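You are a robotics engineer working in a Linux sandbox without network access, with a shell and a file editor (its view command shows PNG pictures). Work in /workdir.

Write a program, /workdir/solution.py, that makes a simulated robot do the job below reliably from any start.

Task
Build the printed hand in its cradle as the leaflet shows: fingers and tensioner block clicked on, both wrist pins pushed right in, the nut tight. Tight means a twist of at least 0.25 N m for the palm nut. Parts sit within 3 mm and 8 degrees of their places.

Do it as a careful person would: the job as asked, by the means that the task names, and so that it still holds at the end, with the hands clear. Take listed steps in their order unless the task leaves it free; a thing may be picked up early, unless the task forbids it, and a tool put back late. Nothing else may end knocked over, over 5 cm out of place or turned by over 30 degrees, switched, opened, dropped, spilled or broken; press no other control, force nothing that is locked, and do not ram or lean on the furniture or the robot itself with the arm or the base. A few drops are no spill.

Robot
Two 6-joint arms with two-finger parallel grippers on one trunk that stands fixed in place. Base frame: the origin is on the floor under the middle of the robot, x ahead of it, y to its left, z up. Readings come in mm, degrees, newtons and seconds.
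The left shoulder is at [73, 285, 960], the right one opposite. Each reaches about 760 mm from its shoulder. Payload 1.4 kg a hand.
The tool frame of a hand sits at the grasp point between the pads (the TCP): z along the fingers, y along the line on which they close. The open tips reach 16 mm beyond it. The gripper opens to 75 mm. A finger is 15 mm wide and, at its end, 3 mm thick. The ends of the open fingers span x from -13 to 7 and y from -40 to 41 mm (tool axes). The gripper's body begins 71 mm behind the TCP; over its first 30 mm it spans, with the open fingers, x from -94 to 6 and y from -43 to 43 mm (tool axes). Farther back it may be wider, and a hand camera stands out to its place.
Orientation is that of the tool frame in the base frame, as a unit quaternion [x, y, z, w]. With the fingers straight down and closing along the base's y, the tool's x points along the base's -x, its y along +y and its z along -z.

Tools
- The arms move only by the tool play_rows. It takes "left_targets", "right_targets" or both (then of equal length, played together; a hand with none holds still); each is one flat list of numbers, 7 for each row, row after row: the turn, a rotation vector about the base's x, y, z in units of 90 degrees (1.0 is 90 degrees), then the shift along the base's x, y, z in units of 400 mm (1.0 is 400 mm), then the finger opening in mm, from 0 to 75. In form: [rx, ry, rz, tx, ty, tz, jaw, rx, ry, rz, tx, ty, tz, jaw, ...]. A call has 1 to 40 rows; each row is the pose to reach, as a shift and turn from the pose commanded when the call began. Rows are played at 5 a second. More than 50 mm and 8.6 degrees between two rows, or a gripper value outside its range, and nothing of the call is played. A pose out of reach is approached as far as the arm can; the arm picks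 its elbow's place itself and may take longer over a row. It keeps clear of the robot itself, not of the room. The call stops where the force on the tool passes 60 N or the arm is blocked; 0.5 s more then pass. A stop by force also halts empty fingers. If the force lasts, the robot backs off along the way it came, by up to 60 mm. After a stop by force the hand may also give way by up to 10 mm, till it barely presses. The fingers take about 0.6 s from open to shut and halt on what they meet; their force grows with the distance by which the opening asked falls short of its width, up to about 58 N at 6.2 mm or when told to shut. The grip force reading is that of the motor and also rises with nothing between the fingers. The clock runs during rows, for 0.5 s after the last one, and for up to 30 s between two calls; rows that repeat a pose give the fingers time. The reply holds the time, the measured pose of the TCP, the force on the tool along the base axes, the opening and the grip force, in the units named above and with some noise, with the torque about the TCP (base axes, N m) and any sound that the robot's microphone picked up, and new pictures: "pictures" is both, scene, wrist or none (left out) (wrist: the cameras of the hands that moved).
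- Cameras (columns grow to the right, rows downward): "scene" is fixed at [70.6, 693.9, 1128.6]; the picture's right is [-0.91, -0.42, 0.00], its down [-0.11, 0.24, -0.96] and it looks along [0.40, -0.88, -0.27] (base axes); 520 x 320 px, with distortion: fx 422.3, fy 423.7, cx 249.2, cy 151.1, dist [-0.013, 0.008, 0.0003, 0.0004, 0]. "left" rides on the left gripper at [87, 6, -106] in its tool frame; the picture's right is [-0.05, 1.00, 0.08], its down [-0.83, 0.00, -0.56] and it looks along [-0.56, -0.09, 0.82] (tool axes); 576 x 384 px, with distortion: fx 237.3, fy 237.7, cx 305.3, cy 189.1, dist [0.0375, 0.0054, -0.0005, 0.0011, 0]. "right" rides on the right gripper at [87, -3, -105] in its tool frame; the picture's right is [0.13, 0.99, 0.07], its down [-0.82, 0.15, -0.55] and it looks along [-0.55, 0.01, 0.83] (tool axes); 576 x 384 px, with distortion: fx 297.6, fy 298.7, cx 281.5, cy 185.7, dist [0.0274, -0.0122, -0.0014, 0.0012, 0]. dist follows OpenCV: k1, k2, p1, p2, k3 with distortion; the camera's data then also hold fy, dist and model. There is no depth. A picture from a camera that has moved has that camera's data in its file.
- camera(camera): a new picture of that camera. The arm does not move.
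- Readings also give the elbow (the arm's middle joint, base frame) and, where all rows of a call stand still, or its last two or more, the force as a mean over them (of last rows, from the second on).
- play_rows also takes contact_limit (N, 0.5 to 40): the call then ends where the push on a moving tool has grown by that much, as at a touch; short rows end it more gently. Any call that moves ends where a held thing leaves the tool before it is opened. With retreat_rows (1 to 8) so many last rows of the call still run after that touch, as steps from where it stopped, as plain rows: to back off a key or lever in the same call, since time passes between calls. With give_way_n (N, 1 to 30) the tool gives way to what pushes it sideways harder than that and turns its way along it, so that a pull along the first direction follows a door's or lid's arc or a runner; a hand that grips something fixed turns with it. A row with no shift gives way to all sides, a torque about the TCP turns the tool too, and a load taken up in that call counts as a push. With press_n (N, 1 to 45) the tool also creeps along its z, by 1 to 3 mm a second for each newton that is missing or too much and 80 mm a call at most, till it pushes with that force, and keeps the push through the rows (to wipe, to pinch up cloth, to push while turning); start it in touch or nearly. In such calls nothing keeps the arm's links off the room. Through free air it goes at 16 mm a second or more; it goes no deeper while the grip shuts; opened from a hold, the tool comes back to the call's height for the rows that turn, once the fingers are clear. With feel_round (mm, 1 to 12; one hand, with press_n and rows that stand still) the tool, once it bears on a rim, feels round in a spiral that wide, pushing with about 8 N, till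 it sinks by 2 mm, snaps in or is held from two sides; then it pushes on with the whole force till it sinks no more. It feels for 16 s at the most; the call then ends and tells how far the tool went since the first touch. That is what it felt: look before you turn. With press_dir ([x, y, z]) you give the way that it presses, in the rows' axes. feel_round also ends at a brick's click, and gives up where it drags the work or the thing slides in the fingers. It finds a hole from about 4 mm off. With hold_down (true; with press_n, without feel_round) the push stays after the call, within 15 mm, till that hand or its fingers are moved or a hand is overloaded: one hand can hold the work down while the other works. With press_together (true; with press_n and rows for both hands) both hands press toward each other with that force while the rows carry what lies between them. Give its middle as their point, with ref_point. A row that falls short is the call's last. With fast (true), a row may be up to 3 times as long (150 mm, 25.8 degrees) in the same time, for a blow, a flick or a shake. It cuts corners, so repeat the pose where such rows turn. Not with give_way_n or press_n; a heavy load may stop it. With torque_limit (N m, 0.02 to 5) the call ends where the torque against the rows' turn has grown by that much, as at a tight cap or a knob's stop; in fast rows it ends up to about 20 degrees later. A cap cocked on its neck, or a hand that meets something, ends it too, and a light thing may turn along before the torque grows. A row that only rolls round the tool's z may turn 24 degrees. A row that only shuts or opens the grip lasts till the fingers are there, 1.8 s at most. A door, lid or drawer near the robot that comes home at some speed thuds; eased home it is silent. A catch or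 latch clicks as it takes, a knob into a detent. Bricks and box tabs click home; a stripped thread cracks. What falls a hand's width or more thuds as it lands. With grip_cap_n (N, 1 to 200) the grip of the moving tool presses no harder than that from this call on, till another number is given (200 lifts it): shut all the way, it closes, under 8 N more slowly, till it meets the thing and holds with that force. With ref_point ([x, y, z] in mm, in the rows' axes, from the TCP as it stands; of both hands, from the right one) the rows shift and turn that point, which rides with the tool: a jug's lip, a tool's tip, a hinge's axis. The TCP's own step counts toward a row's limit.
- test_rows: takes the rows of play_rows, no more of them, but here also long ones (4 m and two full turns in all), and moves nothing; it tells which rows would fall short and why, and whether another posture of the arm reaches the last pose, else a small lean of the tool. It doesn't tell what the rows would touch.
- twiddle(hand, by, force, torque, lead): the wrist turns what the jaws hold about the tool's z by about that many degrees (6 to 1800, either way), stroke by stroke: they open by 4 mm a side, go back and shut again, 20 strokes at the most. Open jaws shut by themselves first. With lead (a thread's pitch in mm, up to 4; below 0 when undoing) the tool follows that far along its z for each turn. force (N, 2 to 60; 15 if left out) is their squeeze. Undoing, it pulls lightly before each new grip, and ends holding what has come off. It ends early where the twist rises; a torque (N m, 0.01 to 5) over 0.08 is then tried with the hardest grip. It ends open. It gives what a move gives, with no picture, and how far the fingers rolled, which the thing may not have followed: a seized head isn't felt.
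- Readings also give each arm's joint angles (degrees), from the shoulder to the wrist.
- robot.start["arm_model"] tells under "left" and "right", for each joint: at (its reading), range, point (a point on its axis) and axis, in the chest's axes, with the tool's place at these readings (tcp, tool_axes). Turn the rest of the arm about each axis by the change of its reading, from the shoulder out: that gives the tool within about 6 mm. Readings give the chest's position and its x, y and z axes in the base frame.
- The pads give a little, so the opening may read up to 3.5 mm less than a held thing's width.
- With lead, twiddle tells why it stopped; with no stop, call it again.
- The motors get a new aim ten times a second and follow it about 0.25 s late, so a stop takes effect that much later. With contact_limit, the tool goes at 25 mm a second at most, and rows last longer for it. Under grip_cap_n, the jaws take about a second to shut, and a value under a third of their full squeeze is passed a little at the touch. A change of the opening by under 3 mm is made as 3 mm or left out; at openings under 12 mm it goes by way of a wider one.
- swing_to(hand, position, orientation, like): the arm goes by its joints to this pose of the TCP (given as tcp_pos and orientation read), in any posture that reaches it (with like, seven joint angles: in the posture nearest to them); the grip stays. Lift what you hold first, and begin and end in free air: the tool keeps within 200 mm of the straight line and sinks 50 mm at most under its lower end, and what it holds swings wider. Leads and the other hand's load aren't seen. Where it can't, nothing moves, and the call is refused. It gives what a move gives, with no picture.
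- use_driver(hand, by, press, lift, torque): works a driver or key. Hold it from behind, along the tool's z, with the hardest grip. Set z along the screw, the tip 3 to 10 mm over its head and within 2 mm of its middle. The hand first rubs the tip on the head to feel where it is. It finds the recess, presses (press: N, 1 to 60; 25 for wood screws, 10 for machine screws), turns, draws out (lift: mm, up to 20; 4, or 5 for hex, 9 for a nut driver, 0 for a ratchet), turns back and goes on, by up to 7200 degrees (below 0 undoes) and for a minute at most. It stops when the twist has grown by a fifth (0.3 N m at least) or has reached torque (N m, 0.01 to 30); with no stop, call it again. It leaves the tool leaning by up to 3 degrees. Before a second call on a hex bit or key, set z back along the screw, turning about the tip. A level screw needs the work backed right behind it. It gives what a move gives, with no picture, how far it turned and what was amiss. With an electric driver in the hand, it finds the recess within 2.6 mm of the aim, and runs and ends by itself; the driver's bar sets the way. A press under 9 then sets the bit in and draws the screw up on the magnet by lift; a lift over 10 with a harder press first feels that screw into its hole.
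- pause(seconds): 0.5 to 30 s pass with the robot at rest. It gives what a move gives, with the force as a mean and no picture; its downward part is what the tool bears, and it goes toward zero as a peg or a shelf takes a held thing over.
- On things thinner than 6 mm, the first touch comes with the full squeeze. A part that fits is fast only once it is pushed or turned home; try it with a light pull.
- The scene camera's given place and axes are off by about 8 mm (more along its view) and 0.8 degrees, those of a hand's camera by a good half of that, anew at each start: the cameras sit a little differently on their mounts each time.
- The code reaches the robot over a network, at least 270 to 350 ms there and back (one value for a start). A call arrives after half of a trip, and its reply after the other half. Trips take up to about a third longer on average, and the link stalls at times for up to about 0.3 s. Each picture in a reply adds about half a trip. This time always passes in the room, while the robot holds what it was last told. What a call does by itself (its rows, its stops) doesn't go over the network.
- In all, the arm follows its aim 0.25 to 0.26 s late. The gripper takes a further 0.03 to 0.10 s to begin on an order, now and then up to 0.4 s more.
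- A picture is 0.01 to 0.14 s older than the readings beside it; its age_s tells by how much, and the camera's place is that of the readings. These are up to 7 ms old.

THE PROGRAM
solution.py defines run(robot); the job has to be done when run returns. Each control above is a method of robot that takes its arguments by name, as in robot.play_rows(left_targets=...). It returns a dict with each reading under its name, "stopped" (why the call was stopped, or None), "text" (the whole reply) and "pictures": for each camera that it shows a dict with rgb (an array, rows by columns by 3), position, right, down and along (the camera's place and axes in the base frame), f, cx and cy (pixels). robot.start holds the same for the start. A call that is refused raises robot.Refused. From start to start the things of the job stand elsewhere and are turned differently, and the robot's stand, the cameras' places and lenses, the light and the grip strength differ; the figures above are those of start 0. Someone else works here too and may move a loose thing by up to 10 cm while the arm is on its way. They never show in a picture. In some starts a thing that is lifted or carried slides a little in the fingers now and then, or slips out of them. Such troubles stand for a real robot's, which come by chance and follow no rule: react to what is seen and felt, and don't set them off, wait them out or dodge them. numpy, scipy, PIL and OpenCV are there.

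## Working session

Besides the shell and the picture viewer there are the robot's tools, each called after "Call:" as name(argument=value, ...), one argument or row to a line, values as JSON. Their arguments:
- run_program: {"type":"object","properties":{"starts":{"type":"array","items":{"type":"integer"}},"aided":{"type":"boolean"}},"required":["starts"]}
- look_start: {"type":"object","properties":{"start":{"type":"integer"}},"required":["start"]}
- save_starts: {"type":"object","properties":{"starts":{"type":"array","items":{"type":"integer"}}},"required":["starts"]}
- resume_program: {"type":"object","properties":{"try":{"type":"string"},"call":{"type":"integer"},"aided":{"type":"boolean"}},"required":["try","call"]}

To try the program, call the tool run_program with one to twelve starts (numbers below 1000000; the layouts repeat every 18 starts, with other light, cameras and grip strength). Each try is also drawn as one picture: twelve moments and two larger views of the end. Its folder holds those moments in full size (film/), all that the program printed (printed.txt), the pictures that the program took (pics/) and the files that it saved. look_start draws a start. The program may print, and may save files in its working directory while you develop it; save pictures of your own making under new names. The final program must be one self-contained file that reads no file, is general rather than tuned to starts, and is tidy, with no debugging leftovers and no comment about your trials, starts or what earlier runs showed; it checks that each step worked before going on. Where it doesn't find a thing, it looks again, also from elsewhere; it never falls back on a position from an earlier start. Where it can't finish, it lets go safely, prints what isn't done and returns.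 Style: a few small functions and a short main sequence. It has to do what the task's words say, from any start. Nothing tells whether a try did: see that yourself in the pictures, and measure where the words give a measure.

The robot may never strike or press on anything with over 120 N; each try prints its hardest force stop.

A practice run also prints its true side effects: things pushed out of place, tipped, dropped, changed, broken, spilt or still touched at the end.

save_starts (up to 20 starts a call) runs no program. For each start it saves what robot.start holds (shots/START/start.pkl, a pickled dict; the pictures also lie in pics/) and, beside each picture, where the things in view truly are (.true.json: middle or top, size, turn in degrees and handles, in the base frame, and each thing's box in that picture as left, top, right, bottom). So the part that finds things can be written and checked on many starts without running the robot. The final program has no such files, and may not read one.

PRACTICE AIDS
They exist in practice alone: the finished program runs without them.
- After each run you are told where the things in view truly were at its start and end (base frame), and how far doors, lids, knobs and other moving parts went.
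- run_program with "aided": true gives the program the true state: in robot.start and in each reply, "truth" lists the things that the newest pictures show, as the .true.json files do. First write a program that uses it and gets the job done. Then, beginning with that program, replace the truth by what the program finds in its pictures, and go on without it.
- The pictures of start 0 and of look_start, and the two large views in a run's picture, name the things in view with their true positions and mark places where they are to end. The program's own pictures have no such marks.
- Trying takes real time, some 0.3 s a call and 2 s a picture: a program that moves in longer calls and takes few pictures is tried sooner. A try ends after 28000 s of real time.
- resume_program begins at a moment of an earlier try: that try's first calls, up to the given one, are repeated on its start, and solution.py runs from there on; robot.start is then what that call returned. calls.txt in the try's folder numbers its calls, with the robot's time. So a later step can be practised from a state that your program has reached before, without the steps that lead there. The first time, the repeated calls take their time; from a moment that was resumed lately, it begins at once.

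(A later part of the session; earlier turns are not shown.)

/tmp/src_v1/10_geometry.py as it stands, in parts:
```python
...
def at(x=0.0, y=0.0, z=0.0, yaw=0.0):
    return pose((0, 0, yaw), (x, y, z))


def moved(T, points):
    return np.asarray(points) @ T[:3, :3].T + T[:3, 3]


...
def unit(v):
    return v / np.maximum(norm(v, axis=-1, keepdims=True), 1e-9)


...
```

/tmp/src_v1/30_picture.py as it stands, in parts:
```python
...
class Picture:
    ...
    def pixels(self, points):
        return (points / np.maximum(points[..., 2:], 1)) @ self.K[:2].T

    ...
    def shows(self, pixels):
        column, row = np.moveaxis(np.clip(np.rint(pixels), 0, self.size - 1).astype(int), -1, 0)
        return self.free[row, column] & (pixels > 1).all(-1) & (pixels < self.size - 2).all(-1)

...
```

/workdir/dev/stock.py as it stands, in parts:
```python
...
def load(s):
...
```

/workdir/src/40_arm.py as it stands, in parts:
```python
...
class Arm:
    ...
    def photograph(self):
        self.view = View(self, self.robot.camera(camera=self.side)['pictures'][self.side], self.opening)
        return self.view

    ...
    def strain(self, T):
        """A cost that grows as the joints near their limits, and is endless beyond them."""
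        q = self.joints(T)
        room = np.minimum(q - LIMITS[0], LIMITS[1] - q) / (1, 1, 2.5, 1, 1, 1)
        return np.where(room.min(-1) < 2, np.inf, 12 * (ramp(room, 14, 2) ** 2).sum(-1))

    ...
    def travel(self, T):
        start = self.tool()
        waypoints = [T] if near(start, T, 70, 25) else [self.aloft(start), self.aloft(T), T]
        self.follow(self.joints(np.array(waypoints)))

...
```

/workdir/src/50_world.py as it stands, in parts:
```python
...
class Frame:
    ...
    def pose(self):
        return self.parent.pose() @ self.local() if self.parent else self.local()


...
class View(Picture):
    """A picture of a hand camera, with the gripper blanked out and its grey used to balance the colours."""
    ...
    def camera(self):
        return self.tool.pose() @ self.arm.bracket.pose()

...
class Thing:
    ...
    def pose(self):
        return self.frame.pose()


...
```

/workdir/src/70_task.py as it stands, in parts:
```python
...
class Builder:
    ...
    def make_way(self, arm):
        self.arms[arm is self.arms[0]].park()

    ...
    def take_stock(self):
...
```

```bash
cd /workdir && cat src/30_picture.py src/50_world.py; cat dev/harness.py dev/build.sh dev/pics.py dev/brief.sh
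```

```text
# ---------------------------------------------------------------- pictures

class Picture:
    """A camera picture without its lens distortion, as brightness and two colour differences."""

    def __init__(self, data):
        self.K = np.array([[data['f'], 0, data['cx']], [0, data.get('fy', data['f']), data['cy']], [0, 0, 1]])
        self.size = np.array(data['rgb'].shape[1::-1])
        grid = cv2.initUndistortRectifyMap(self.K, np.array(data.get('dist', np.zeros(5)), float), None, self.K,
                                           tuple(self.size), cv2.CV_32FC2)[0]
        self.rgb = cv2.remap(np.float32(data['rgb']), grid, None, cv2.INTER_CUBIC,
                             borderMode=cv2.BORDER_REPLICATE).clip(0, 255)
        self.free = ((grid > 3) & (grid < self.size - 4)).all(2)
        self.tones = cv2.GaussianBlur(self.rgb, (0, 0), 0.6) @ np.float32([[0.3, 0.59, 0.11], [0.7, -0.59, -0.11],
                                                                          [-0.24, -0.47, 0.71]]).T

    def pixels(self, points):
        return (points / np.maximum(points[..., 2:], 1)) @ self.K[:2].T

    def rays(self, pixels):
        return np.insert(np.asarray(pixels, float), 2, 1, axis=-1) @ inv(self.K).T

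    def shows(self, pixels):
        column, row = np.moveaxis(np.clip(np.rint(pixels), 0, self.size - 1).astype(int), -1, 0)
        return self.free[row, column] & (pixels > 1).all(-1) & (pixels < self.size - 2).all(-1)

    def slopes(self, pixels, across, reach):
        """Edge strength at half-pixel steps across the given places."""
        steps = np.arange(-2 * reach - 2, 2 * reach + 3) / 2
        along = across[:, ::-1] * (1, -1)
        lines = pixels[:, None] + steps[:, None] * across[:, None]
        profile = sum(cv2.remap(self.tones, np.float32(lines + side * along[:, None]), None, cv2.INTER_CUBIC,
                                borderMode=cv2.BORDER_REPLICATE) for side in (-1.2, 0, 1.2)) / 3
        return steps[1:-1], norm(profile[:, 2:] - profile[:, :-2], axis=2) / np.sqrt(profile[:, 1:-1, 0] / 100 + 0.2)

    def nearest_edges(self, pixels, across, reach):
        """Offset to the likeliest edge across each place, and how clear it is (0 to 1)."""
        steps, slope = self.slopes(pixels, across, reach)
        before, middle, after = slope[:, :-2], slope[:, 1:-1], slope[:, 2:]
        clear = np.where((middle >= before) & (middle > after), middle ** 2 / (middle ** 2 + 25), 0)
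        best = np.arange(len(pixels)), (clear * middle ** 0.3 * np.exp(-(steps[1:-1] / reach) ** 2)).argmax(1)
        bend = np.minimum(before[best] - 2 * middle[best] + after[best], -1e-6)
        return steps[1:-1][best[1]] + np.clip(0.25 * (before[best] - after[best]) / bend, -0.5, 0.5), clear[best]

    def outline(self, shape, T, index):
        """Pixels of a shape's edge points at pose T, and the directions across them."""
        points = moved(T, shape.points[index])
        pixels = self.pixels(points)
        along = unit(self.pixels(points + 0.1 * shape.tangents[index] @ T[:3, :3].T) - pixels)
        return points, pixels, along[:, ::-1] * (1, -1)

    @functools.lru_cache(maxsize=40)
    def grain(self, blur):
        """The doubled direction of the edges at each pixel, longer where they are clear."""
        dx, dy = (cv2.Sobel(self.tones, -1, *order) / 8 for order in ((1, 0), (0, 1)))
        power = (dx * dx + dy * dy).sum(2) + 16 * (self.tones[..., 0] / 100 + 0.2)
        grain = np.dstack([(dx * dx - dy * dy).sum(2), 2 * (dx * dy).sum(2)]) * (self.free / power)[..., None]
        return cv2.GaussianBlur(grain, (0, 0), blur)

    def agreement(self, shape, poses, index, blur):
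        """How well the given edge points lie on edges of like direction, for many poses."""
        grain = self.grain(blur)
        ends = np.float32(np.insert([shape.points[index], shape.points[index] + shape.tangents[index]], 3, 1, axis=2))
        scores = []
        for batch in np.array_split(np.float32(self.K @ np.asarray(poses)[:, :3]), len(poses) // 2000 + 1):
            start, end = (p[..., :2] / np.maximum(p[..., 2:], 1) for p in (e @ batch.transpose(0, 2, 1) for e in ends))
            u, v = np.moveaxis(unit(end - start), 2, 0)
            found = cv2.remap(grain, np.ascontiguousarray(start), None, cv2.INTER_LINEAR)
            scores.append((found[..., 0] * (v * v - u * u) - found[..., 1] * 2 * u * v).mean(1))
        return np.concatenate(scores)

    def unexplained(self, shape, T, centre, count=72):
        """How much of the picture around a point a shaded drawing of the shape at pose T leaves unexplained."""
        step = 2.3 * shape.radius / centre[2] * self.K[0, 0] / count
        pixels = self.pixels(centre) + step * (np.dstack(np.meshgrid(range(count), range(count))) - count / 2)
        paints, facing = shape.looks(inv(T)[:3, 3], moved(inv(T), 2 * centre[2] * self.rays(pixels.reshape(-1, 2))))
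        drawing = np.float32(np.c_[paints.any(1), paints, facing, facing ** 2]).reshape(count, count, -1)
        shade = cv2.GaussianBlur(drawing[..., 0], (0, 0), count / 16)
        ground = np.dstack([1 + 0 * shade, pixels / 100, shade, *np.gradient(shade)]) * (1 - drawing[..., :1])
        shown = self.shows(pixels)
        layers = cv2.GaussianBlur(np.dstack([drawing, ground]), (0, 0), 1 / step)[shown]
        tones = cv2.remap(self.tones, np.float32(pixels), None, cv2.INTER_LINEAR)[shown]
        return norm(tones - layers @ np.linalg.lstsq(layers, tones, rcond=1e-4)[0])

    def fit(self, shape, guess, index, spread):
        """The pose that lays the given edge points on the picture's edges, and the weight of its six numbers."""
        T, prior = guess, np.diag(np.array(spread, float) ** -2)
        for reach in (4, 3, 3, 2, 2, 2, 1.5, 1.5):
            points, pixels, across = self.outline(shape, T, index)
            offset, clear = self.nearest_edges(pixels, across, reach)
            pull = across * np.diag(self.K)[:2] / points[:, 2:]
            pull = np.c_[pull, -(pull * points[:, :2]).sum(1) / points[:, 2]] @ T[:3, :3]
            slopes = np.c_[np.radians(np.cross(shape.points[index], pull)), pull]
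            noise = 0.35 * reach
            weight = 0.25 * clear * shape.share[index] * self.shows(pixels) / (noise + offset ** 2 / noise) ** 2
            firmness = slopes.T * weight @ slopes
            step = np.linalg.solve(firmness + prior, slopes.T * weight @ offset - prior @ twist(inv(guess) @ T))
            T = T @ untwist(1.3 * step)
        return T, firmness


# ---------------------------------------------------------------- what has been seen

HUES = {'purple': (265, 35), 'red': (357, 16), 'orange': (21, 14), 'yellow': (47, 16), 'green': (125, 55),
        'blue': (222, 25), 'pink': (335, 20), 'brass': (43, 18)}
ON_TABLE, IN_PLACE = (0.5, 0.5, 30, 50, 50, 0.3), (0.4, 0.4, 1.5, 1.5, 1, 0.4)
GRIPPED, SLIPPED = (2, 3, 2, 1, 0.7, 1), (3, 15, 3, 6, 1, 6)
FIRM, LOOSE = (4, 4, 5, 5, 5, 5), (6, 6, 10, 20, 20, 20)


class Estimate:
    """Robust least squares over everything seen so far."""

    def __init__(self):
        self.x, self.spread, self.facts = np.zeros(0), np.zeros(0), []

    def unknowns(self, *spread):
        self.x, self.spread = np.r_[self.x, np.zeros(len(spread))], np.r_[self.spread, spread]
        return np.arange(len(self.x))[-len(spread):]

    def learn(self, index, misfit):
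        """Notes that misfit(), six numbers that depend on the given unknowns, should vanish."""
        now, slopes = misfit(), np.zeros((6, len(index)))
        for column, i in enumerate(index):
            self.x[i] += 0.01
            slopes[:, column] = (misfit() - now) / 0.01
            self.x[i] -= 0.01
        self.facts.append((slopes.ravel(), np.tile(index, 6), [len(index)] * 6, now - slopes @ self.x[index]))

    def solve(self):
        slopes, columns, counts, base = map(np.concatenate, zip(*self.facts))
        slopes = sparse.csr_matrix((slopes, columns, np.r_[0, np.cumsum(counts)]), (len(base), len(self.x)))
        for tolerance in (1000, 100, 20, 20):
            misfit = ((base + slopes @ self.x).reshape(-1, 6) ** 2).sum(1)
            weighted = slopes.T @ sparse.diags(np.repeat(1 / (1 + misfit / tolerance), 6))
            self.x = spsolve((weighted @ slopes + sparse.diags(self.spread ** -2)).tocsc(), -weighted @ base)


class Frame:
    """A pose that hangs on another one, with six unknown corrections about a pivot."""

    def __init__(self, estimate, parent, base, spread, pivot=None):
        self.estimate, self.parent, self.base, self.own = estimate, parent, base, estimate.unknowns(*spread)
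        self.pivot = base if pivot is None else at(*pivot)
        self.beyond = inv(self.pivot) @ base

    def unknowns(self):
        return np.r_[self.parent.unknowns(), self.own] if self.parent else self.own

    def local(self):
        return self.pivot @ untwist(self.estimate.x[self.own]) @ self.beyond

    def pose(self):
        return self.parent.pose() @ self.local() if self.parent else self.local()


class Posture:
    """Where an arm's tool truly is at given joint readings."""

    def __init__(self, arm, q):
        self.unknowns, self.pose = arm.unknowns, lambda: arm.real(q)


class Hand:
    """An arm's tool as it stood for its latest picture: what a held thing hangs on."""

    def __init__(self, arm):
        self.unknowns, self.pose = lambda: arm.view.tool.unknowns(), lambda: arm.view.tool.pose()


class View(Picture):
    """A picture of a hand camera, with the gripper blanked out and its grey used to balance the colours."""

    def __init__(self, arm, data, opening):
        super().__init__(data)
        self.arm = arm
        q = inverse(inv(arm.foot.base) @ camera_pose(data) @ inv(arm.bracket.base))
        self.tool = Frame(arm.estimate, Posture(arm, q), np.eye(4), (0.15, 0.15, 0.15, 0.6, 0.6, 0.6))
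        gripper = np.zeros(self.free.shape, np.uint8)
        for corners, _ in jaw_solids(arm.side, opening) + [(box(-94, 2, -48, 48, -110, -70), 'own')]:
            cv2.fillConvexPoly(gripper, cv2.convexHull(np.int32(self.pixels(moved(inv(arm.bracket.pose()), corners)))), 1)
        self.free &= cv2.dilate(gripper, np.ones((7, 7))) == 0
        grey = np.median(unit(self.rgb[gripper > 0] + 2), axis=0)
        self.hsv = cv2.cvtColor(cv2.GaussianBlur(np.float32(self.rgb / grey), (0, 0), 0.8), cv2.COLOR_RGB2HSV)
        self.hsv[..., 2] /= np.median(self.hsv[self.free, 2])

    def camera(self):
        return self.tool.pose() @ self.arm.bracket.pose()

    def likeness(self, colour, pixels):
        """How much the given pixels look like a colour, from 0 to 1."""
        column, row = np.moveaxis(np.clip(np.rint(pixels), 0, self.size - 1).astype(int), -1, 0)
        hue, saturation, value = np.moveaxis(self.hsv[row, column], -1, 0)
        if colour == 'black':
            return ramp(value, 1.0, 0.4) * ramp(saturation * value, 0.3, 0.1)
        if colour == 'white':
            return ramp(value, 0.5, 1.2) * ramp(saturation, 0.35, 0.08)
        if colour == 'grey':
            return ramp(saturation, 0.35, 0.15)
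        middle, width = HUES[colour]
        return np.exp(-(((hue - middle + 180) % 360 - 180) / width) ** 2) * ramp(saturation, 0.1, 0.8 if 0 < middle < 60 else 0.6)


class Thing:
    def __init__(self, name, colour, solids, spacing=1.2):
        self.name, self.colour, self.shape, self.frame = name, colour, Shape(solids, spacing), None
        self.rests = [at(z=-self.shape.corners[:, 2].min())]
        self.least_score = {'white': 0.38, 'black': 0.27, 'brass': 0.27}.get(colour, 0.19)

    def unknowns(self):
        return self.frame.unknowns()

    def pose(self):
        return self.frame.pose()


class Sighting:
    """A thing fitted into one view. Its pose is the camera's view of it, in the kit's units."""

    def __init__(self, view, thing, guess, index, spread=LOOSE):
        self.view, self.thing, shape = view, thing, thing.shape
        self.pose, self.firmness = view.fit(shape, guess, index, spread)
        self.edges = view.agreement(shape, [self.pose], index, 0.3)[0]
        pixels = view.pixels(moved(self.pose, shape.skin))
        shown = view.shows(pixels) & ~shape.hides(inv(self.pose)[:3, 3], shape.skin)
        matches = [view.likeness(colour, pixels[shown & (shape.skin_paints == paint)])
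                   for paint, colour in (('own', thing.colour), ('black', 'black'))]
        self.colours = min([match.mean() for match in matches if len(match) > 4], default=0)
        self.score = self.edges * np.sqrt(self.colours)


class World:
    def __init__(self, things):
        self.estimate, self.things = Estimate(), things
        self.table = Frame(self.estimate, None, at(400, 0, 742), (0.01, 0.01, 0.01, 0.01, 0.01, 12))
        self.size = self.estimate.unknowns(6)

    @property
    def scale(self):
        return 0.95 + self.estimate.x[self.size[0]] / 100

    @property
    def level(self):
        return self.table.pose()[2, 3]

    def rescaled(self, T, power=1):
        T = np.array(T)
        T[..., :3, 3] *= self.scale ** power
        return T

    def seen_from(self, view, T):
        return self.rescaled(inv(view.camera()) @ T, -1)

    def middle(self, thing):
        return moved(thing.pose(), thing.shape.middle * self.scale)

    def hidden(self, view, points, skip=None, margin=-0.3):
        """Which points lie behind a thing whose place is known."""
        hidden, eye = np.zeros(len(points), bool), view.camera()[:3, 3]
        rays = unit(points - eye)
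        for thing in self.things:
            if thing.frame and thing is not skip:
                close = ~hidden & (norm(np.cross(rays, self.middle(thing) - eye), axis=1) < thing.shape.radius + 5)
                if close.any():
                    inward = inv(thing.pose())
                    hidden[close] = thing.shape.hides(moved(inward, eye) / self.scale,
                                                     moved(inward, points[close]) / self.scale, margin)
        return hidden

    def open_edges(self, view, thing, seen):
        """The edge points of a thing that a view shows, and their share of those that face it."""
        index = thing.shape.edges(inv(seen)[:3, 3])
        points = moved(seen, thing.shape.points[index])
        shown = view.shows(view.pixels(points)) & (points[:, 2] > 20)
        shown[shown] = ~self.hidden(view, moved(view.camera(), points[shown] * self.scale), thing)
        return index[shown], shown.sum() / max(len(index), 1)

    def accept(self, sighting):
        view, frame = sighting.view, sighting.thing.frame
        ray = sighting.pose[:3, :3].T @ moved(sighting.pose, sighting.thing.shape.middle)
        doubt = inv(sighting.firmness + np.eye(6) * 1e-4) + np.diag([12 / sighting.thing.shape.radius] * 3 + [0.25] * 3) ** 2
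        doubt[3:, 3:] += np.outer(ray, ray) * (0.6 / sighting.thing.shape.radius) ** 2
        weight = np.linalg.cholesky(inv(doubt)).T
        index = np.unique(np.r_[view.tool.unknowns(), view.arm.bracket.own, frame.unknowns(), self.size])
        self.estimate.learn(index, lambda: weight @ twist(inv(sighting.pose) @ self.seen_from(view, frame.pose())))

    def put(self, thing, T, parent, spread, pivot=None):
        """Hangs a thing on a parent at about pose T. The spread is meant along the parent's axes."""
        local = inv(parent.pose()) @ T
        thing.frame = Frame(self.estimate, parent, local, spread, local[:3, 3] if pivot is None else pivot)

    def track(self, view, thing, doubt=3, least=0.35, spread=LOOSE):
        """The thing as a view shows it within doubt of where it is expected; None if too little of it is in sight."""
        seen = self.seen_from(view, thing.pose())
        middle = moved(seen, thing.shape.middle)
        if middle[2] < 0.45 * norm(middle) - thing.shape.radius or norm(middle) > 400 + 3 * thing.shape.radius:
            return None
        index, share = self.open_edges(view, thing, seen)
        if share >= least:
            steps = around(doubt, max(norm(middle) / 220, doubt / 20))
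            poses = shifted(seen, steps, steps)
            seen = poses[view.agreement(thing.shape, poses, index[::len(index) // 200 + 1], 1.2).argmax()]
            index, share = self.open_edges(view, thing, seen)
        return Sighting(view, thing, seen, index, spread) if share >= least else None

    def spots(self, views, thing, centre, reach):
        """Places on the table where the views show a patch of a thing's colour, the clearest first."""
        x, y = np.meshgrid(around(reach[0], 3), around(reach[1], 3))
        points = moved(centre, np.dstack([x, y, 0 * x]))
        points[..., 2] = self.level + 0.6 * np.ptp(thing.shape.corners[:, 2])
        window = np.ones((int(thing.shape.radius / 3) * 2 + 3,) * 2)
        total, weights = np.zeros(x.shape), np.full(x.shape, 0.1)
        for view in views:
            seen = moved(inv(view.camera()), points)
            pixels, distance = view.pixels(seen), norm(seen, axis=2)
            shown = view.shows(pixels) & (seen[..., 2] > 20) & (distance < 500 + 2 * thing.shape.radius)
            like = np.ones(x.shape, np.float32)
            like[shown] = view.likeness(thing.colour, pixels[shown])
            weight = shown * (300 / distance) ** 2
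            total += weight * cv2.morphologyEx(like, cv2.MORPH_TOPHAT, window)
            weights += weight
        like = np.subtract(*[cv2.GaussianBlur(total / weights, (0, 0), thing.shape.radius / k) for k in (10, 3)])
        peaks = (like == cv2.dilate(like, window)) & (like > 0.03)
        return points[peaks][np.argsort(-like[peaks])]

    def witnesses(self, views, thing, spot):
        """The views that show a spot and what lies around it, the nearest first."""
        ring = spot + prism(np.vstack([circle(0, 0, k * thing.shape.radius, 6) for k in (0.3, 0.7)]), 0, 0)
        shares = [(view.shows(view.pixels(moved(inv(view.camera()), ring))) & ~self.hidden(view, ring, thing, 1)).mean()
                  for view in views]
        ranked = [(norm(view.camera()[:3, 3] - spot) / share ** 2, view) for view, share in zip(views, shares) if share > 0.7]
        return [view for distance, view in sorted(ranked, key=lambda pair: pair[0]) if distance < 550 + 3 * thing.shape.radius]

    def examine(self, view, thing, spot, rests):
        """The best sighting of a thing that lies near a spot."""
        shape, sightings = thing.shape, []
        steps = around(4 + shape.radius / 4, max(norm(spot - view.camera()[:3, 3]) / 160, shape.radius / 20))
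        for rest in rests:
            lying, scores, guesses = self.rescaled(at(*-moved(rest, shape.middle)[:2]) @ rest), [], []
            for yaw in range(0, 360, 10):
                poses = self.seen_from(view, shifted(at(*spot[:2], self.level, yaw) @ lying, steps, steps))
                agreement = view.agreement(shape, poses, shape.edges(inv(poses[len(poses) // 2])[:3, 3], 200), 1.2)
                scores.append(agreement.max())
                guesses.append(poses[agreement.argmax()])
            peaks = scores * (scores >= np.maximum(np.roll(scores, 1), np.roll(scores, -1)))
            sightings += [Sighting(view, thing, guesses[i], shape.edges(inv(guesses[i])[:3, 3], 600))
                          for i in np.argsort(-peaks)[:3]]
        best = max(sightings, key=lambda sighting: sighting.score)
        return min((sighting for sighting in sightings if sighting is best or sighting.score > 0.7 * best.score),
                   key=lambda sighting: view.unexplained(shape, sighting.pose, moved(best.pose, shape.middle)))

    def find(self, thing, views, centre, reach, rests):
        """Looks for a thing within reach (x, y) of a pose on the table. Tells whether it was found."""
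        best, tried = (thing.least_score, None, []), 0
        for spot in self.spots(views, thing, centre, reach)[:80]:
            witnesses = self.witnesses(views, thing, spot)[:4] if tried < 8 else []
            tried += bool(witnesses)
            for view in witnesses[:2]:
                self.put(thing, self.grounded(self.examine(view, thing, spot, rests), rests), self.table, ON_TABLE)
                sightings = list(filter(None, (self.track(view, thing, 4, 0.6, FIRM) for view in witnesses)))
                score = sum(sighting.score for sighting in sightings) / (len(sightings) + 0.2)
                best = max(best, (score, thing.frame, sightings), key=lambda trial: trial[0])
        thing.score, thing.frame, sightings = best
        for sighting in sightings:
            self.accept(sighting)
        self.estimate.solve()
        return bool(sightings)

    def grounded(self, sighting, rests):
        """The pose on the table that looks most like a sighting."""
        camera, middle = sighting.view.camera(), sighting.thing.shape.middle * self.scale
        T = camera @ self.rescaled(sighting.pose)
        rest = self.rescaled(max(rests, key=lambda rest: rest[2, :3] @ T[2, :3]))
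        ray, middle = moved(T, middle) - camera[:3, 3], moved(rest, middle)
        spot = camera[:3, 3] + ray * (self.level + middle[2] - camera[2, 3]) / ray[2]
        return at(*spot, yaw_of(T @ inv(rest))) @ at(*-middle) @ rest

    def calibrate(self, views, things):
        """Learns the arms' errors, the table's height and the kit's size from parts that several views show."""
        sightings, known = [], len(self.estimate.facts)
        for thing in things:
            found = [self.examine(view, thing, spot, thing.rests[:1]) for view in views
                     for spot in self.spots([view], thing, at(450, -100), (330, 800))[:2] if self.witnesses([view], thing, spot)]
            best = max(found, key=lambda sighting: sighting.score, default=None)
            if best and best.score > 0.25:
                self.put(thing, self.grounded(best, thing.rests[:1]), self.table, ON_TABLE)
                sightings += [sighting for sighting in found if sighting.score > 0.6 * best.score
                              and near(self.grounded(sighting, thing.rests[:1]), thing.pose(), 80, 20)]
        for _ in range(3):
            del self.estimate.facts[known:]
            for sighting in sightings:
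                self.accept(sighting)
            self.estimate.solve()

    def find_fixture(self, thing, views, centre, reach, exact=True):
        """Finds a large thing by its outline, within reach (x, y, turn) of a pose on the table."""
        for step, blur in ((8, 4), (2, 1.2)):
            poses = np.vstack([shifted(centre @ at(yaw=yaw), around(reach[0], step), around(reach[1], step))
                               for yaw in around(reach[2], step / 2)])
            scores = 0
            for view in views:
                seen = self.seen_from(view, poses @ self.rescaled(thing.rests[0]))
                index = thing.shape.edges(inv(seen[len(seen) // 2])[:3, 3], 150)
                scores += view.agreement(thing.shape, seen, index, blur)
            centre, reach = poses[scores.argmax()], (12, 12, 6)
        self.put(thing, centre @ self.rescaled(thing.rests[0]), self.table, (0.1, 0.1, 10, 30, 30, 1))
        sightings = [sighting for view in views if (sighting := self.track(view, thing, 3, 0.25)) and sighting.edges > 0.2]
        for sighting in sightings if exact else []:
            self.accept(sighting)
        self.estimate.solve()
        return len(sightings) > 1




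# ================= development harness
import pickle, sys, time, traceback, zlib
np.set_printoptions(suppress=True, precision=1, linewidth=200)
_run = run
def _f(v, p=1): return '[' + ' '.join('%.*f' % (p, x) for x in v) + ']'
class Logged:
    def __init__(s, robot):
        s.r, s.start, s.Refused, s.n, s.truth = robot, robot.start, robot.Refused, 0, None
        s.f = None if getattr(robot, 'replay', 0) == 1 else open('log.pkl', 'wb'); s.put('start', {}, robot.start)
    def put(s, name, kw, r):
        if s.f: pickle.dump(zlib.compress(pickle.dumps((name, kw, r)), 1), s.f); s.f.flush()
    def __getattr__(s, name):
        def call(**kw):
            r = getattr(s.r, name)(**kw); s.n += 1; s.put(name, kw, r); s.last = r
            if r.get('truth') and r.get('pictures'): s.truth = r['truth']
            extra = [l for l in r['text'].split('\n') if not l.startswith(('t:', 'left_', 'right_', 'chest', 'left joints', 'right joints', 'picture', 'truth', 'stops so'))] if name != 'camera' else []
            o = {k: v for k, v in kw.items() if 'targets' not in k and k != 'press_dir'}
            if extra:
                h = kw.get('hand') or ('left' if 'left_targets' in kw else 'right')
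                print(f'    #{s.n} {name} F={r.get(h + "_ft_force")} w={r.get(h + "_opening")}', ' | '.join(extra)[:300])
            return r
        return call
def _wrap(owner, name, after):
    f = getattr(owner, name) if owner else globals()[name]
    def g(*a, **k):
        out = f(*a, **k); after(out, *a); return out
    setattr(owner, name, g) if owner else globals().__setitem__(name, g)
def _truth(w, p):
    if not LOG.truth or not p.frame: return ''
    m = w.middle(p); t = min(LOG.truth, key=lambda t: norm(np.array(t['centre']) - m) + 30 * (p.name.split()[-1] not in t['name']))
    return f"| true {_f(np.array(t['centre']) - m)} {t['yaw']:.0f} {t.get('tilt')}" if p.name.split()[-1] in t['name'] else ''
def _pose(T): return _f(np.r_[T[:3, 3], yaw_of(T), np.degrees(np.arccos(np.clip(T[2, 2], -1, 1)))], 0)
def _plan(out, w, arms, p, c):
    g, relay = out
    print(f'#{LOG.n} t={time.process_time():.0f} PLAN {p.name} at', _pose(p.pose()), *([g.arm.side, 'cost %.0f w %.0f' % (g.cost, g.width), 'lean %.0f' % np.degrees(np.arcsin(-(p.pose() @ g.hold)[2, 0])), g.slack if any(g.slack) else ''] if g else ['NONE']), '' if relay is None else f'relay {_pose(relay)}')
_wrap(None, 'plan', _plan)
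_wrap(World, 'find', lambda out, w, t, views, *a: len(views) < 18 and print(f'  #{LOG.n} find {t.name} {len(views)}v {t.score:.2f}', _pose(t.pose()) if out else 'NOT FOUND', _truth(w, t)))
def _track(out, w, v, t, *a):
    t.seen = out
    if out:
        a, b = moved(out.pose, t.shape.middle), moved(w.seen_from(v, t.pose()), t.shape.middle)
        t.news = 'e=%.2f c=%.2f lat %.1f ray %.1f rot %.1f' % (out.edges, out.colours, norm(np.cross(a, unit(b))), norm(a) - norm(b), norm(twist(inv(out.pose) @ w.seen_from(v, t.pose()))[:3]))
    else: t.news = 'unseen'
_wrap(World, 'track', _track)
_wrap(Builder, 'confirm', lambda out, b, arm, p: print(f'  #{LOG.n} confirm {out} {p.news}', _truth(b.world, p)))
_wrap(Builder, 'inspect_hold', lambda out, b, arm, p, *a: print(f'  #{LOG.n} hold w={arm.opening} {p.news}', _f(twist(p.frame.local() @ b.dbg.hold)), _truth(b.world, p)))
def _off(b, p): return _f(twist(inv(b.seat(p)) @ p.pose()))
_wrap(Builder, 'lower', lambda out, b, arm, p, *a: print(f'  #{LOG.n} LOWER {p.name}', _off(b, p), 'base', _off(b, p.base) if p.base is not b.cradle else ''))
_wrap(Builder, 'click', lambda out, b, arm, p, *a: print(f'  #{LOG.n} CLICK {p.name} {out}'))
_wrap(Builder, 'mount', lambda out, b, p, *a: print(f'  #{LOG.n} RESULT {p.name} {p.news}', _off(b, p), _truth(b.world, p)))
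_wrap(Builder, 'take_stock', lambda out, b: print('STOCK scale %.3f level %.1f' % (b.world.scale, b.world.level), _pose(b.cradle.pose()), _pose(b.world.things[-1].pose()), ' '.join('%.2f' % p.score if p.frame else 'NO:' + p.name for p in b.parts)))
_pick = Builder.pick
def _pick2(b, p, g): b.dbg = g; globals()['B'] = b; return _pick(b, p, g)
Builder.pick = _pick2
def run(robot):
    global LOG
    LOG = Logged(robot); out = sys.stdout
    if LOG.f: sys.stdout = open('log.txt', 'w', buffering=1)
    try: _run(LOG)
    except Exception: traceback.print_exc(file=sys.stdout)
    finally: sys.stdout = out
#!/bin/bash
cd /workdir; cat src/[0-9]*.py > solution.py
for f in "$@"; do if [ $f = dev ]; then cat dev/harness.py >> solution.py; else cat $f >> solution.py; fi; done
python3 -m py_compile solution.py
# python3 dev/pics.py 008_start19 43 65 [-c cols] [-s scale] [--crop l t r b] : pictures of those calls (or the last picture before) -> v/a.png
import sys,pickle,zlib,argparse,cv2,numpy as np
a=argparse.ArgumentParser(); a.add_argument('items',nargs='+'); a.add_argument('-c',type=int,default=3); a.add_argument('-s',type=float,default=1); a.add_argument('--crop',type=int,nargs=4); a.add_argument('-o',default='v/a.png'); a=a.parse_args()
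ims=[]; P={}
for it in a.items:
    if '_' in it:
        P={}; f=open(f'/workdir/runs/{it}/log.pkl','rb'); n=0
        while True:
            try: z=pickle.load(f)
            except EOFError: break
            if len(z)>20000: P[n]=z
            n+=1
        continue
    lo,_,hi=it.partition('-')
    for n in ([k for k in P if int(lo)<=k<=int(hi)] if hi else [max(k for k in P if k<=int(lo))]):
        for cam,d in pickle.loads(zlib.decompress(P[n]))[2]['pictures'].items():
            im=np.array(d['rgb'],np.uint8)
            if a.crop: im=im[a.crop[1]:a.crop[3],a.crop[0]:a.crop[2]]
            im=cv2.resize(im,None,fx=a.s,fy=a.s,interpolation=cv2.INTER_CUBIC if a.s>1 else cv2.INTER_AREA)
            cv2.putText(im,f'{n}{cam[0]}',(2,12),0,.45,(255,0,0),1); ims.append(im)
h=max(i.shape[0] for i in ims); w=max(i.shape[1] for i in ims); c=min(a.c,len(ims))
S=np.zeros((h*((len(ims)+c-1)//c),w*c,3),np.uint8)
for i,im in enumerate(ims): S[i//c*h:i//c*h+im.shape[0],i%c*w:i%c*w+im.shape[1]]=im
cv2.imwrite(a.o,S[...,::-1]); print(len(ims),S.shape)
#!/bin/bash
# one line per part
grep -E "PLAN|TROUBLE|RESULT|heard|twiddle|stopped|out of reach|LOWER|Error|find" runs/$1/log.txt | awk '/PLAN/{p=$4" "$5; if(p==l) {printf " +"; next}; l=p; printf "\n%s %s:",$1,p; next} {sub(/LOWER [a-z ]+/,"L"); sub(/RESULT [a-z ]+=/,"R e="); sub(/ base.*/,""); sub(/play_rows /,""); sub(/c=.*rot [0-9.]+/,""); sub(/\| true.*/,""); gsub(/ +/," "); printf "%s;",$0}' | cut -c1-${2:-600}; echo
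```

```bash
cd /workdir && ls v | head -80; ls runs; ls runs/00[1-6]*/ | head -60
```

```text
a.png
all_left.png
all_right.png
all_scene.png
b.png
c.png
d19.png
d25.png
m.png
o18.png
o19.png
o20.png
o25.png
o29.png
o30.png
002_start0
003_start0
004_start0
004_start7
005_start14
005_start7
006_start0
006_start1
007_start18
007_start19
007_start20
007_start21
007_start22
007_start23
007_start24
007_start25
007_start26
007_start29
007_start30
007_start32
008_start18
008_start19
009_start18
009_start19
010_start18
010_start19
011_start19
012_start18
012_start22
012_start25
runs/002_start0/:
pics

runs/003_start0/:
calls.txt
film
film.png
log.pkl
pics
printed.txt
solution.py

runs/004_start0/:
calls.txt
film
film.png
log.pkl
pics
printed.txt
solution.py

runs/004_start7/:
calls.txt
film
film.png
log.pkl
pics
printed.txt
solution.py

runs/005_start14/:
calls.txt
film
film.png
log.pkl
log.txt
pics
printed.txt
solution.py

runs/005_start7/:
calls.txt
film
film.png
log.txt
pics
printed.txt
solution.py

runs/006_start0/:
calls.txt
film
film.png
log.txt
out.pkl
pics
printed.txt
solution.py

runs/006_start1/:
```

```bash
cd /workdir && ls runs/003_start0/pics/*.png | wc -l; ls runs/002_start0/pics | head -20; cat dev/sheet.py; cat dev/stock.py; cat dev/replay.py
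```

```text
15
000_left.json
000_left.png
000_right.json
000_right.png
000_scene.json
000_scene.png
import sys,glob
from PIL import Image, ImageDraw
def sheet(files,out,cols=3,scale=1.0,rot=False,crop=None):
    ims=[]
    for f in files:
        im=Image.open(f).convert('RGB')
        if crop: im=im.crop(crop)
        if rot: im=im.rotate(180)
        if scale!=1: im=im.resize((int(im.width*scale),int(im.height*scale)),Image.LANCZOS)
        ImageDraw.Draw(im).text((3,3),f.split('/')[-1],fill=(255,0,0)); ims.append(im)
    w=max(i.width for i in ims);h=max(i.height for i in ims)
    S=Image.new('RGB',(w*min(cols,len(ims)),h*((len(ims)+cols-1)//cols)))
    for i,im in enumerate(ims): S.paste(im,((i%cols)*w,(i//cols)*h))
    S.save(out)
if __name__=='__main__':
    import argparse
    a=argparse.ArgumentParser(); a.add_argument('files',nargs='+'); a.add_argument('-o',default='v/a.png'); a.add_argument('-c',type=int,default=3); a.add_argument('-s',type=float,default=1); a.add_argument('-r',action='store_true'); a.add_argument('--crop',type=int,nargs=4)
    a=a.parse_args(); sheet(a.files,a.o,a.c,a.s,a.r,a.crop)
# offline: rebuild a Builder from data/stock{S}.p (no pictures)
import sys,pickle,json
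exec(compile(open('solution.py').read(),'solution.py','exec'))
def load(s):
    global LOG
    L=pickle.load(open(f'runs/007_start{s}/log.pkl','rb'))
    class LOG: start=L[0]; n=0; truth=None
    b=Builder(LOG); w=b.world; D=pickle.load(open(f'data/stock{s}.p','rb'))
    w.estimate.x[:]=D['x'][:len(w.estimate.x)]
    w.things.append(Thing('leaflet','white',[(prism([(0,0),(155,277),(155,0)],-218,218,1)/w.scale,'own')],6))
    for t,T in zip(w.things,D['poses']):
        if T is not None: w.put(t,T,w.table,ON_TABLE)
    return b,w
def why(b,p,only=True):
  w=b.world
  for T in (b.cradle.pose()@w.rescaled(p.places[0]),p.pose()):
    for g in grasps(w,b.arms,p,T):
      if g.mounts or not only:
        P=tool_pose(g,T)
        if g.arm.strain(P)<1e9: print(g.arm.side,round(g.cost,1),g.arm.joints(P).round(),g.arm.strain(P).round(1),round(clearance(w,g.arm,P,g.width+4,p,T),1),round(clearance(w,g.arm,P,g.width+12,p,T),1),twist(g.hold)[3:],g.hold[:3,0].round(2))
    print()
def built(b,n):
    w=b.world
    for p in b.parts[:n]: w.put(p,b.cradle.pose()@w.rescaled(p.places[0]),b.cradle.frame,IN_PLACE)
# offline replay of a logged run with the current solution.py (dev build). b=replay('008_start18', 38) stops before call 39.
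import sys,pickle,json,zlib
exec(compile(open('/workdir/solution.py').read(),'solution.py','exec'))
class Stop(BaseException): pass
def records(name):
    f=open(f'/workdir/runs/{name}/log.pkl','rb')
    while True:
        try: yield pickle.loads(zlib.decompress(pickle.load(f)))
        except EOFError: return
class Replay:
    replay=1
    class Refused(Exception): pass
    def __init__(s,name,last): s.it=records(name); s.start=next(s.it)[2]; s.n=0; s.last=last
    def __getattr__(s,name):
        def call(**kw):
            s.n+=1
            if s.n>s.last: raise Stop()
            try: nm,k,r=next(s.it)
            except StopIteration: raise Stop()
            if nm!=name: print('DIVERGED at',s.n,name,nm); raise Stop()
            return r
        return call
_init=Builder.__init__
def _init2(b,r): globals()['B']=b; _init(b,r)
Builder.__init__=_init2
def replay(name,last=10**9):
    try: run(Replay(name,last))
    except Stop: pass
    return B
def overlay(w,view,things=None,k=2,crop=None,poses=None):
    im=cv2.resize(view.rgb.astype(np.uint8),None,fx=k,fy=k,interpolation=cv2.INTER_CUBIC)
    for t in things or w.things:
        if t.frame:
            seen=w.seen_from(view,t.pose()); idx,_=w.open_edges(view,t,seen)
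            for u,v in (view.pixels(moved(seen,t.shape.points[idx]))+.5)*k-.5: im[min(int(round(v)),im.shape[0]-1),min(int(round(u)),im.shape[1]-1)]=(0,255,255)
    return im if crop is None else im[crop[1]*k:crop[3]*k,crop[0]*k:crop[2]*k]
def show(ims,cols=2,out='/workdir/v/a.png'):
    ims=list(ims); h=max(i.shape[0] for i in ims); w=max(i.shape[1] for i in ims)
    S=np.zeros((h*((len(ims)+cols-1)//cols),w*min(cols,len(ims)),3),np.uint8)
    for i,im in enumerate(ims): S[i//cols*h:i//cols*h+im.shape[0],i%cols*w:i%cols*w+im.shape[1]]=im
    cv2.imwrite(out,S[...,::-1])
```

```bash
cd /workdir && export OMP_NUM_THREADS=1 OPENBLAS_NUM_THREADS=1 && cat > dev/x_leaf.py <<'EOF'

def run(robot):
    b = Builder(robot); b.take_stock(); w = b.world
    L = w.things[-1].pose() @ pose((0, 29.3, 0))
    n = 0
    for y in (150, 50, -50, -150):
        for h in (90, 220):
            C = L @ at(-150, y, h); C[:3, :3] = L[:3, :3] @ np.array([[0, 0, 1], [-1, 0, 0], [0, -1, 0]])
            best = None
            for arm in b.arms:
                for pitch in (0, 10, 20, 30, 40):
                    T = L @ at(0, y, h) @ pose((0, pitch, 0)) @ inv(L @ at(0, y, h)) @ C @ inv(arm.bracket.pose())
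                    c = arm.strain(T) + pitch / 5 + 3 * (arm.side == 'left')
                    if T[2, 3] > w.level + 70 and (best is None or c < best[0]): best = (c, arm, T)
            if best and best[0] < 1e9:
                _, arm, T = best
                b.make_way(arm); arm.travel(T); v = arm.photograph()
                cv2.imwrite(f'leaf{n}.png', v.rgb[..., ::-1]); n += 1
                pickle.dump((v.rgb, v.K, v.camera(), L), open(f'leaf{n}.p', 'wb'))
EOF
cat > /tmp/lf.py <<'EOF'
exec(open('dev/stock.py').read())
ims=[]
for s in (18,19,20,21,22,23,24,25,26,29,30,32):
    b,w=load(s); L=pickle.load(open(f'runs/007_start{s}/log.pkl','rb'))
    P=w.things[-1].pose()@pose((0,29.3,0))
    yy,hh=np.meshgrid(np.arange(225,-225,-.85),np.arange(325,-5,-.85)); pts=moved(P,np.dstack([0*yy,yy,hh]))
    best=np.zeros(yy.shape); out=np.zeros(yy.shape+(3,))
    for r in L[1:]:
        for side,d in r.get('pictures',{}).items():
            if side=='scene': continue
            arm=b.arms[side=='right']; v=View(arm,d,75); C=v.camera()
            q=moved(inv(C),pts); px=v.pixels(q); ok=v.shows(px)&(q[...,2]>20)
            qual=ok*abs(unit(pts-C[:3,3])@P[:3,0])/norm(q,axis=2)*v.K[0,0]
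            qual=ok*qual[ok].mean() if ok.any() else qual
            im=cv2.remap(v.rgb,np.float32(px),None,cv2.INTER_CUBIC)
            m=qual>best; out[m]=im[m]; best[m]=qual[m]
    ims.append(out.clip(0,255).astype(np.uint8))
S=np.vstack([np.hstack(ims[i:i+3]) for i in range(0,12,3)]); cv2.imwrite('v/a.png',S[...,::-1]); print(S.shape)
EOF
python3 /tmp/lf.py
```

```text
(1556, 1590, 3)
```

View /workdir/v/a.png

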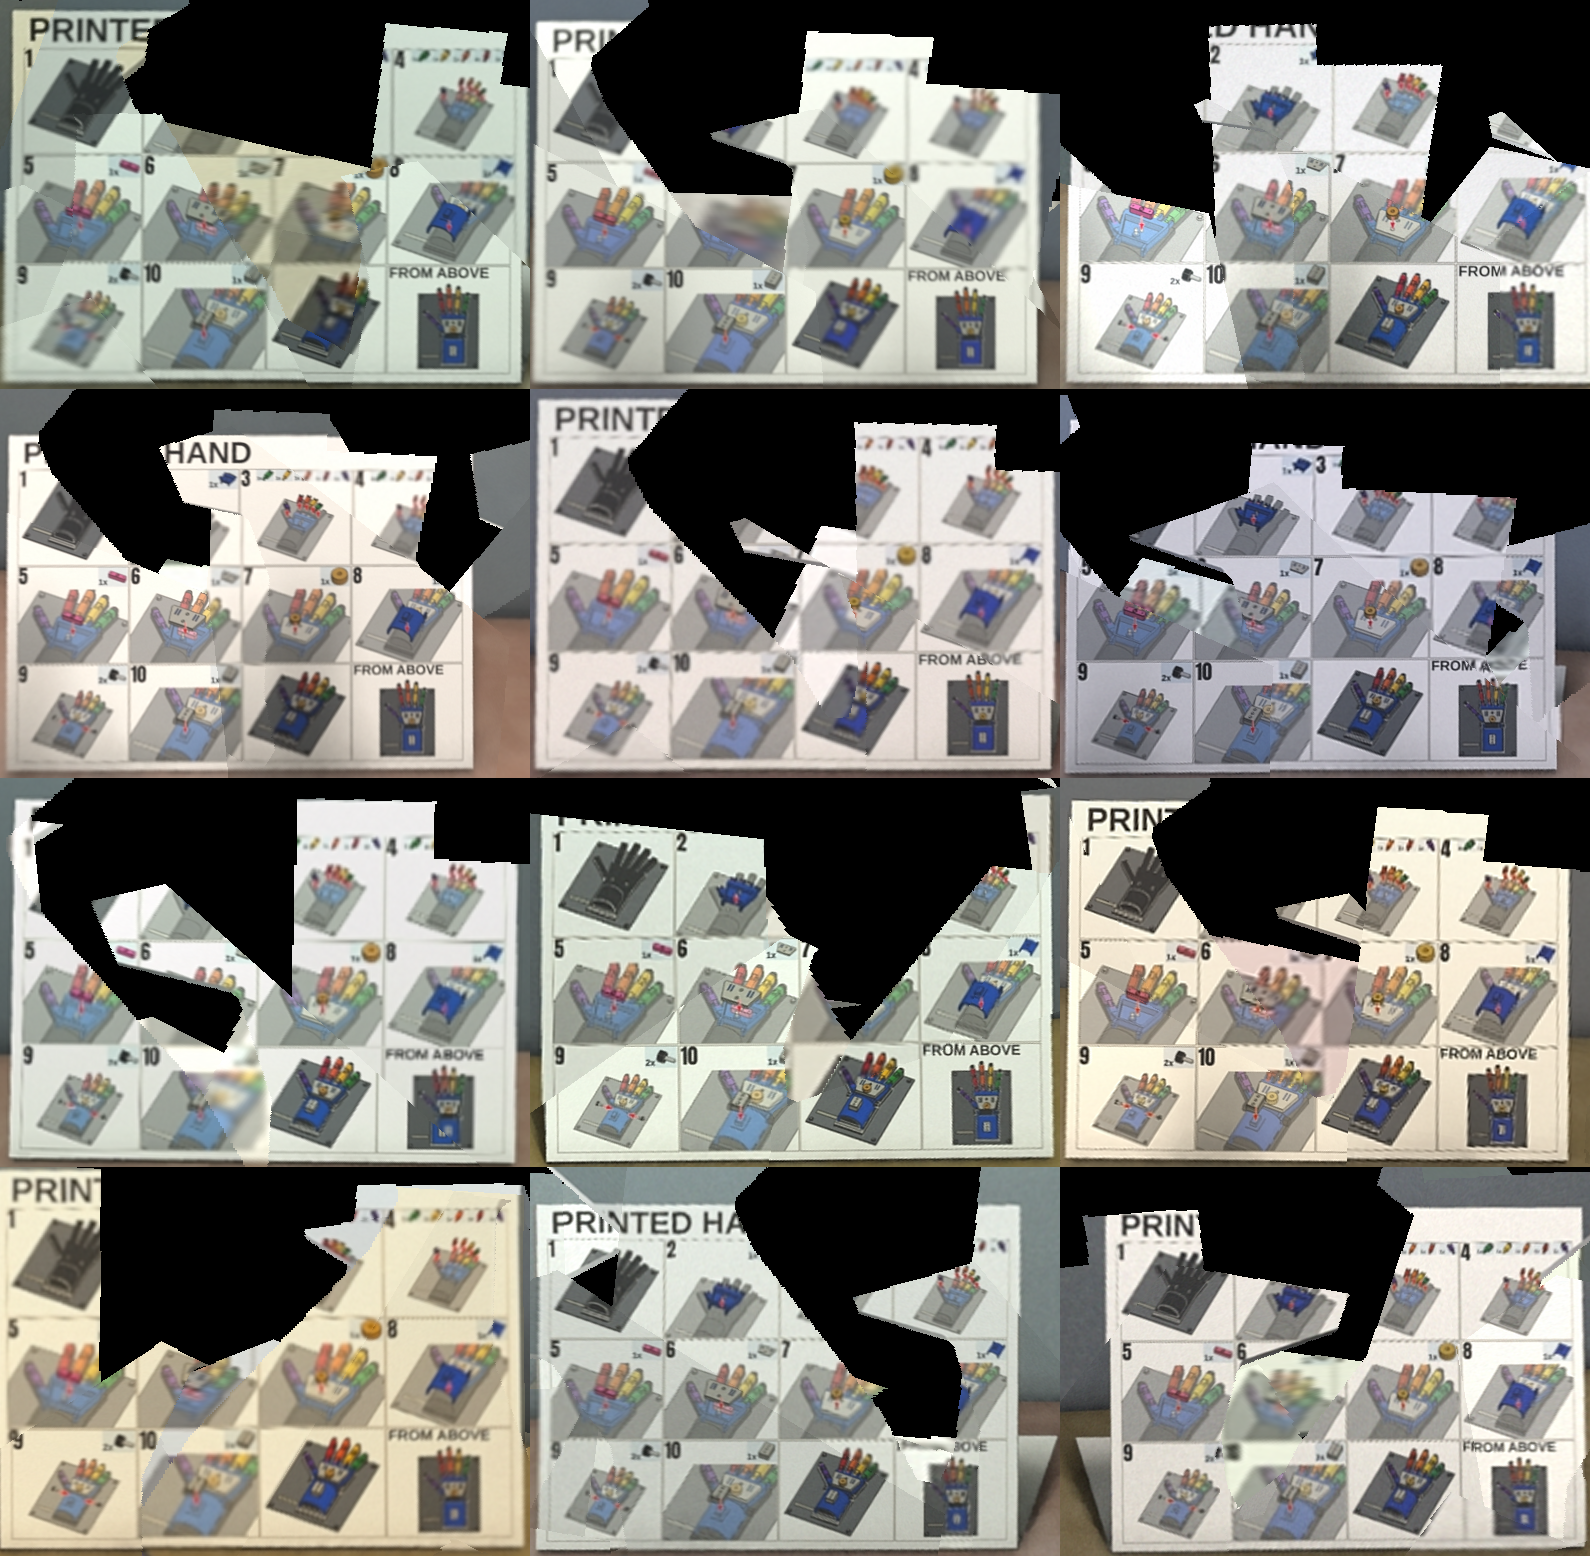

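```bash
cd /workdir && for r in 009_start18 009_start19; do echo $r; grep -E "PLAN|snap|RESULT" runs/$r/log.txt | cut -c1-170 | grep -B1 -A1 snap | head -40; done
```

```text
009_start18
#256 t=84 PLAN purple link at [358.  92. 743. -45.   0.] right cost 5 w 16 lean 12  
    #290 play_rows {'press_n': 20} F=[-4.1, -1.0, 19.8] w=15.7 heard: snap
   RESULT 0.58 [-0.3  0.4  0.2 -2.6  0.4  4.5]
--
#804 t=141 PLAN tensioner block at [ 448. -575.  744. -113.    1.] right cost 6 w 27 lean 12  
    #839 play_rows {'press_n': 20} F=[-4.0, -0.9, 19.7] w=26.4 heard: snap | stops so far: 2, the hardest at 60 N
   RESULT 0.81 [-0.6  2.2  1.2  2.6 -0.1  2.6]
009_start19
```

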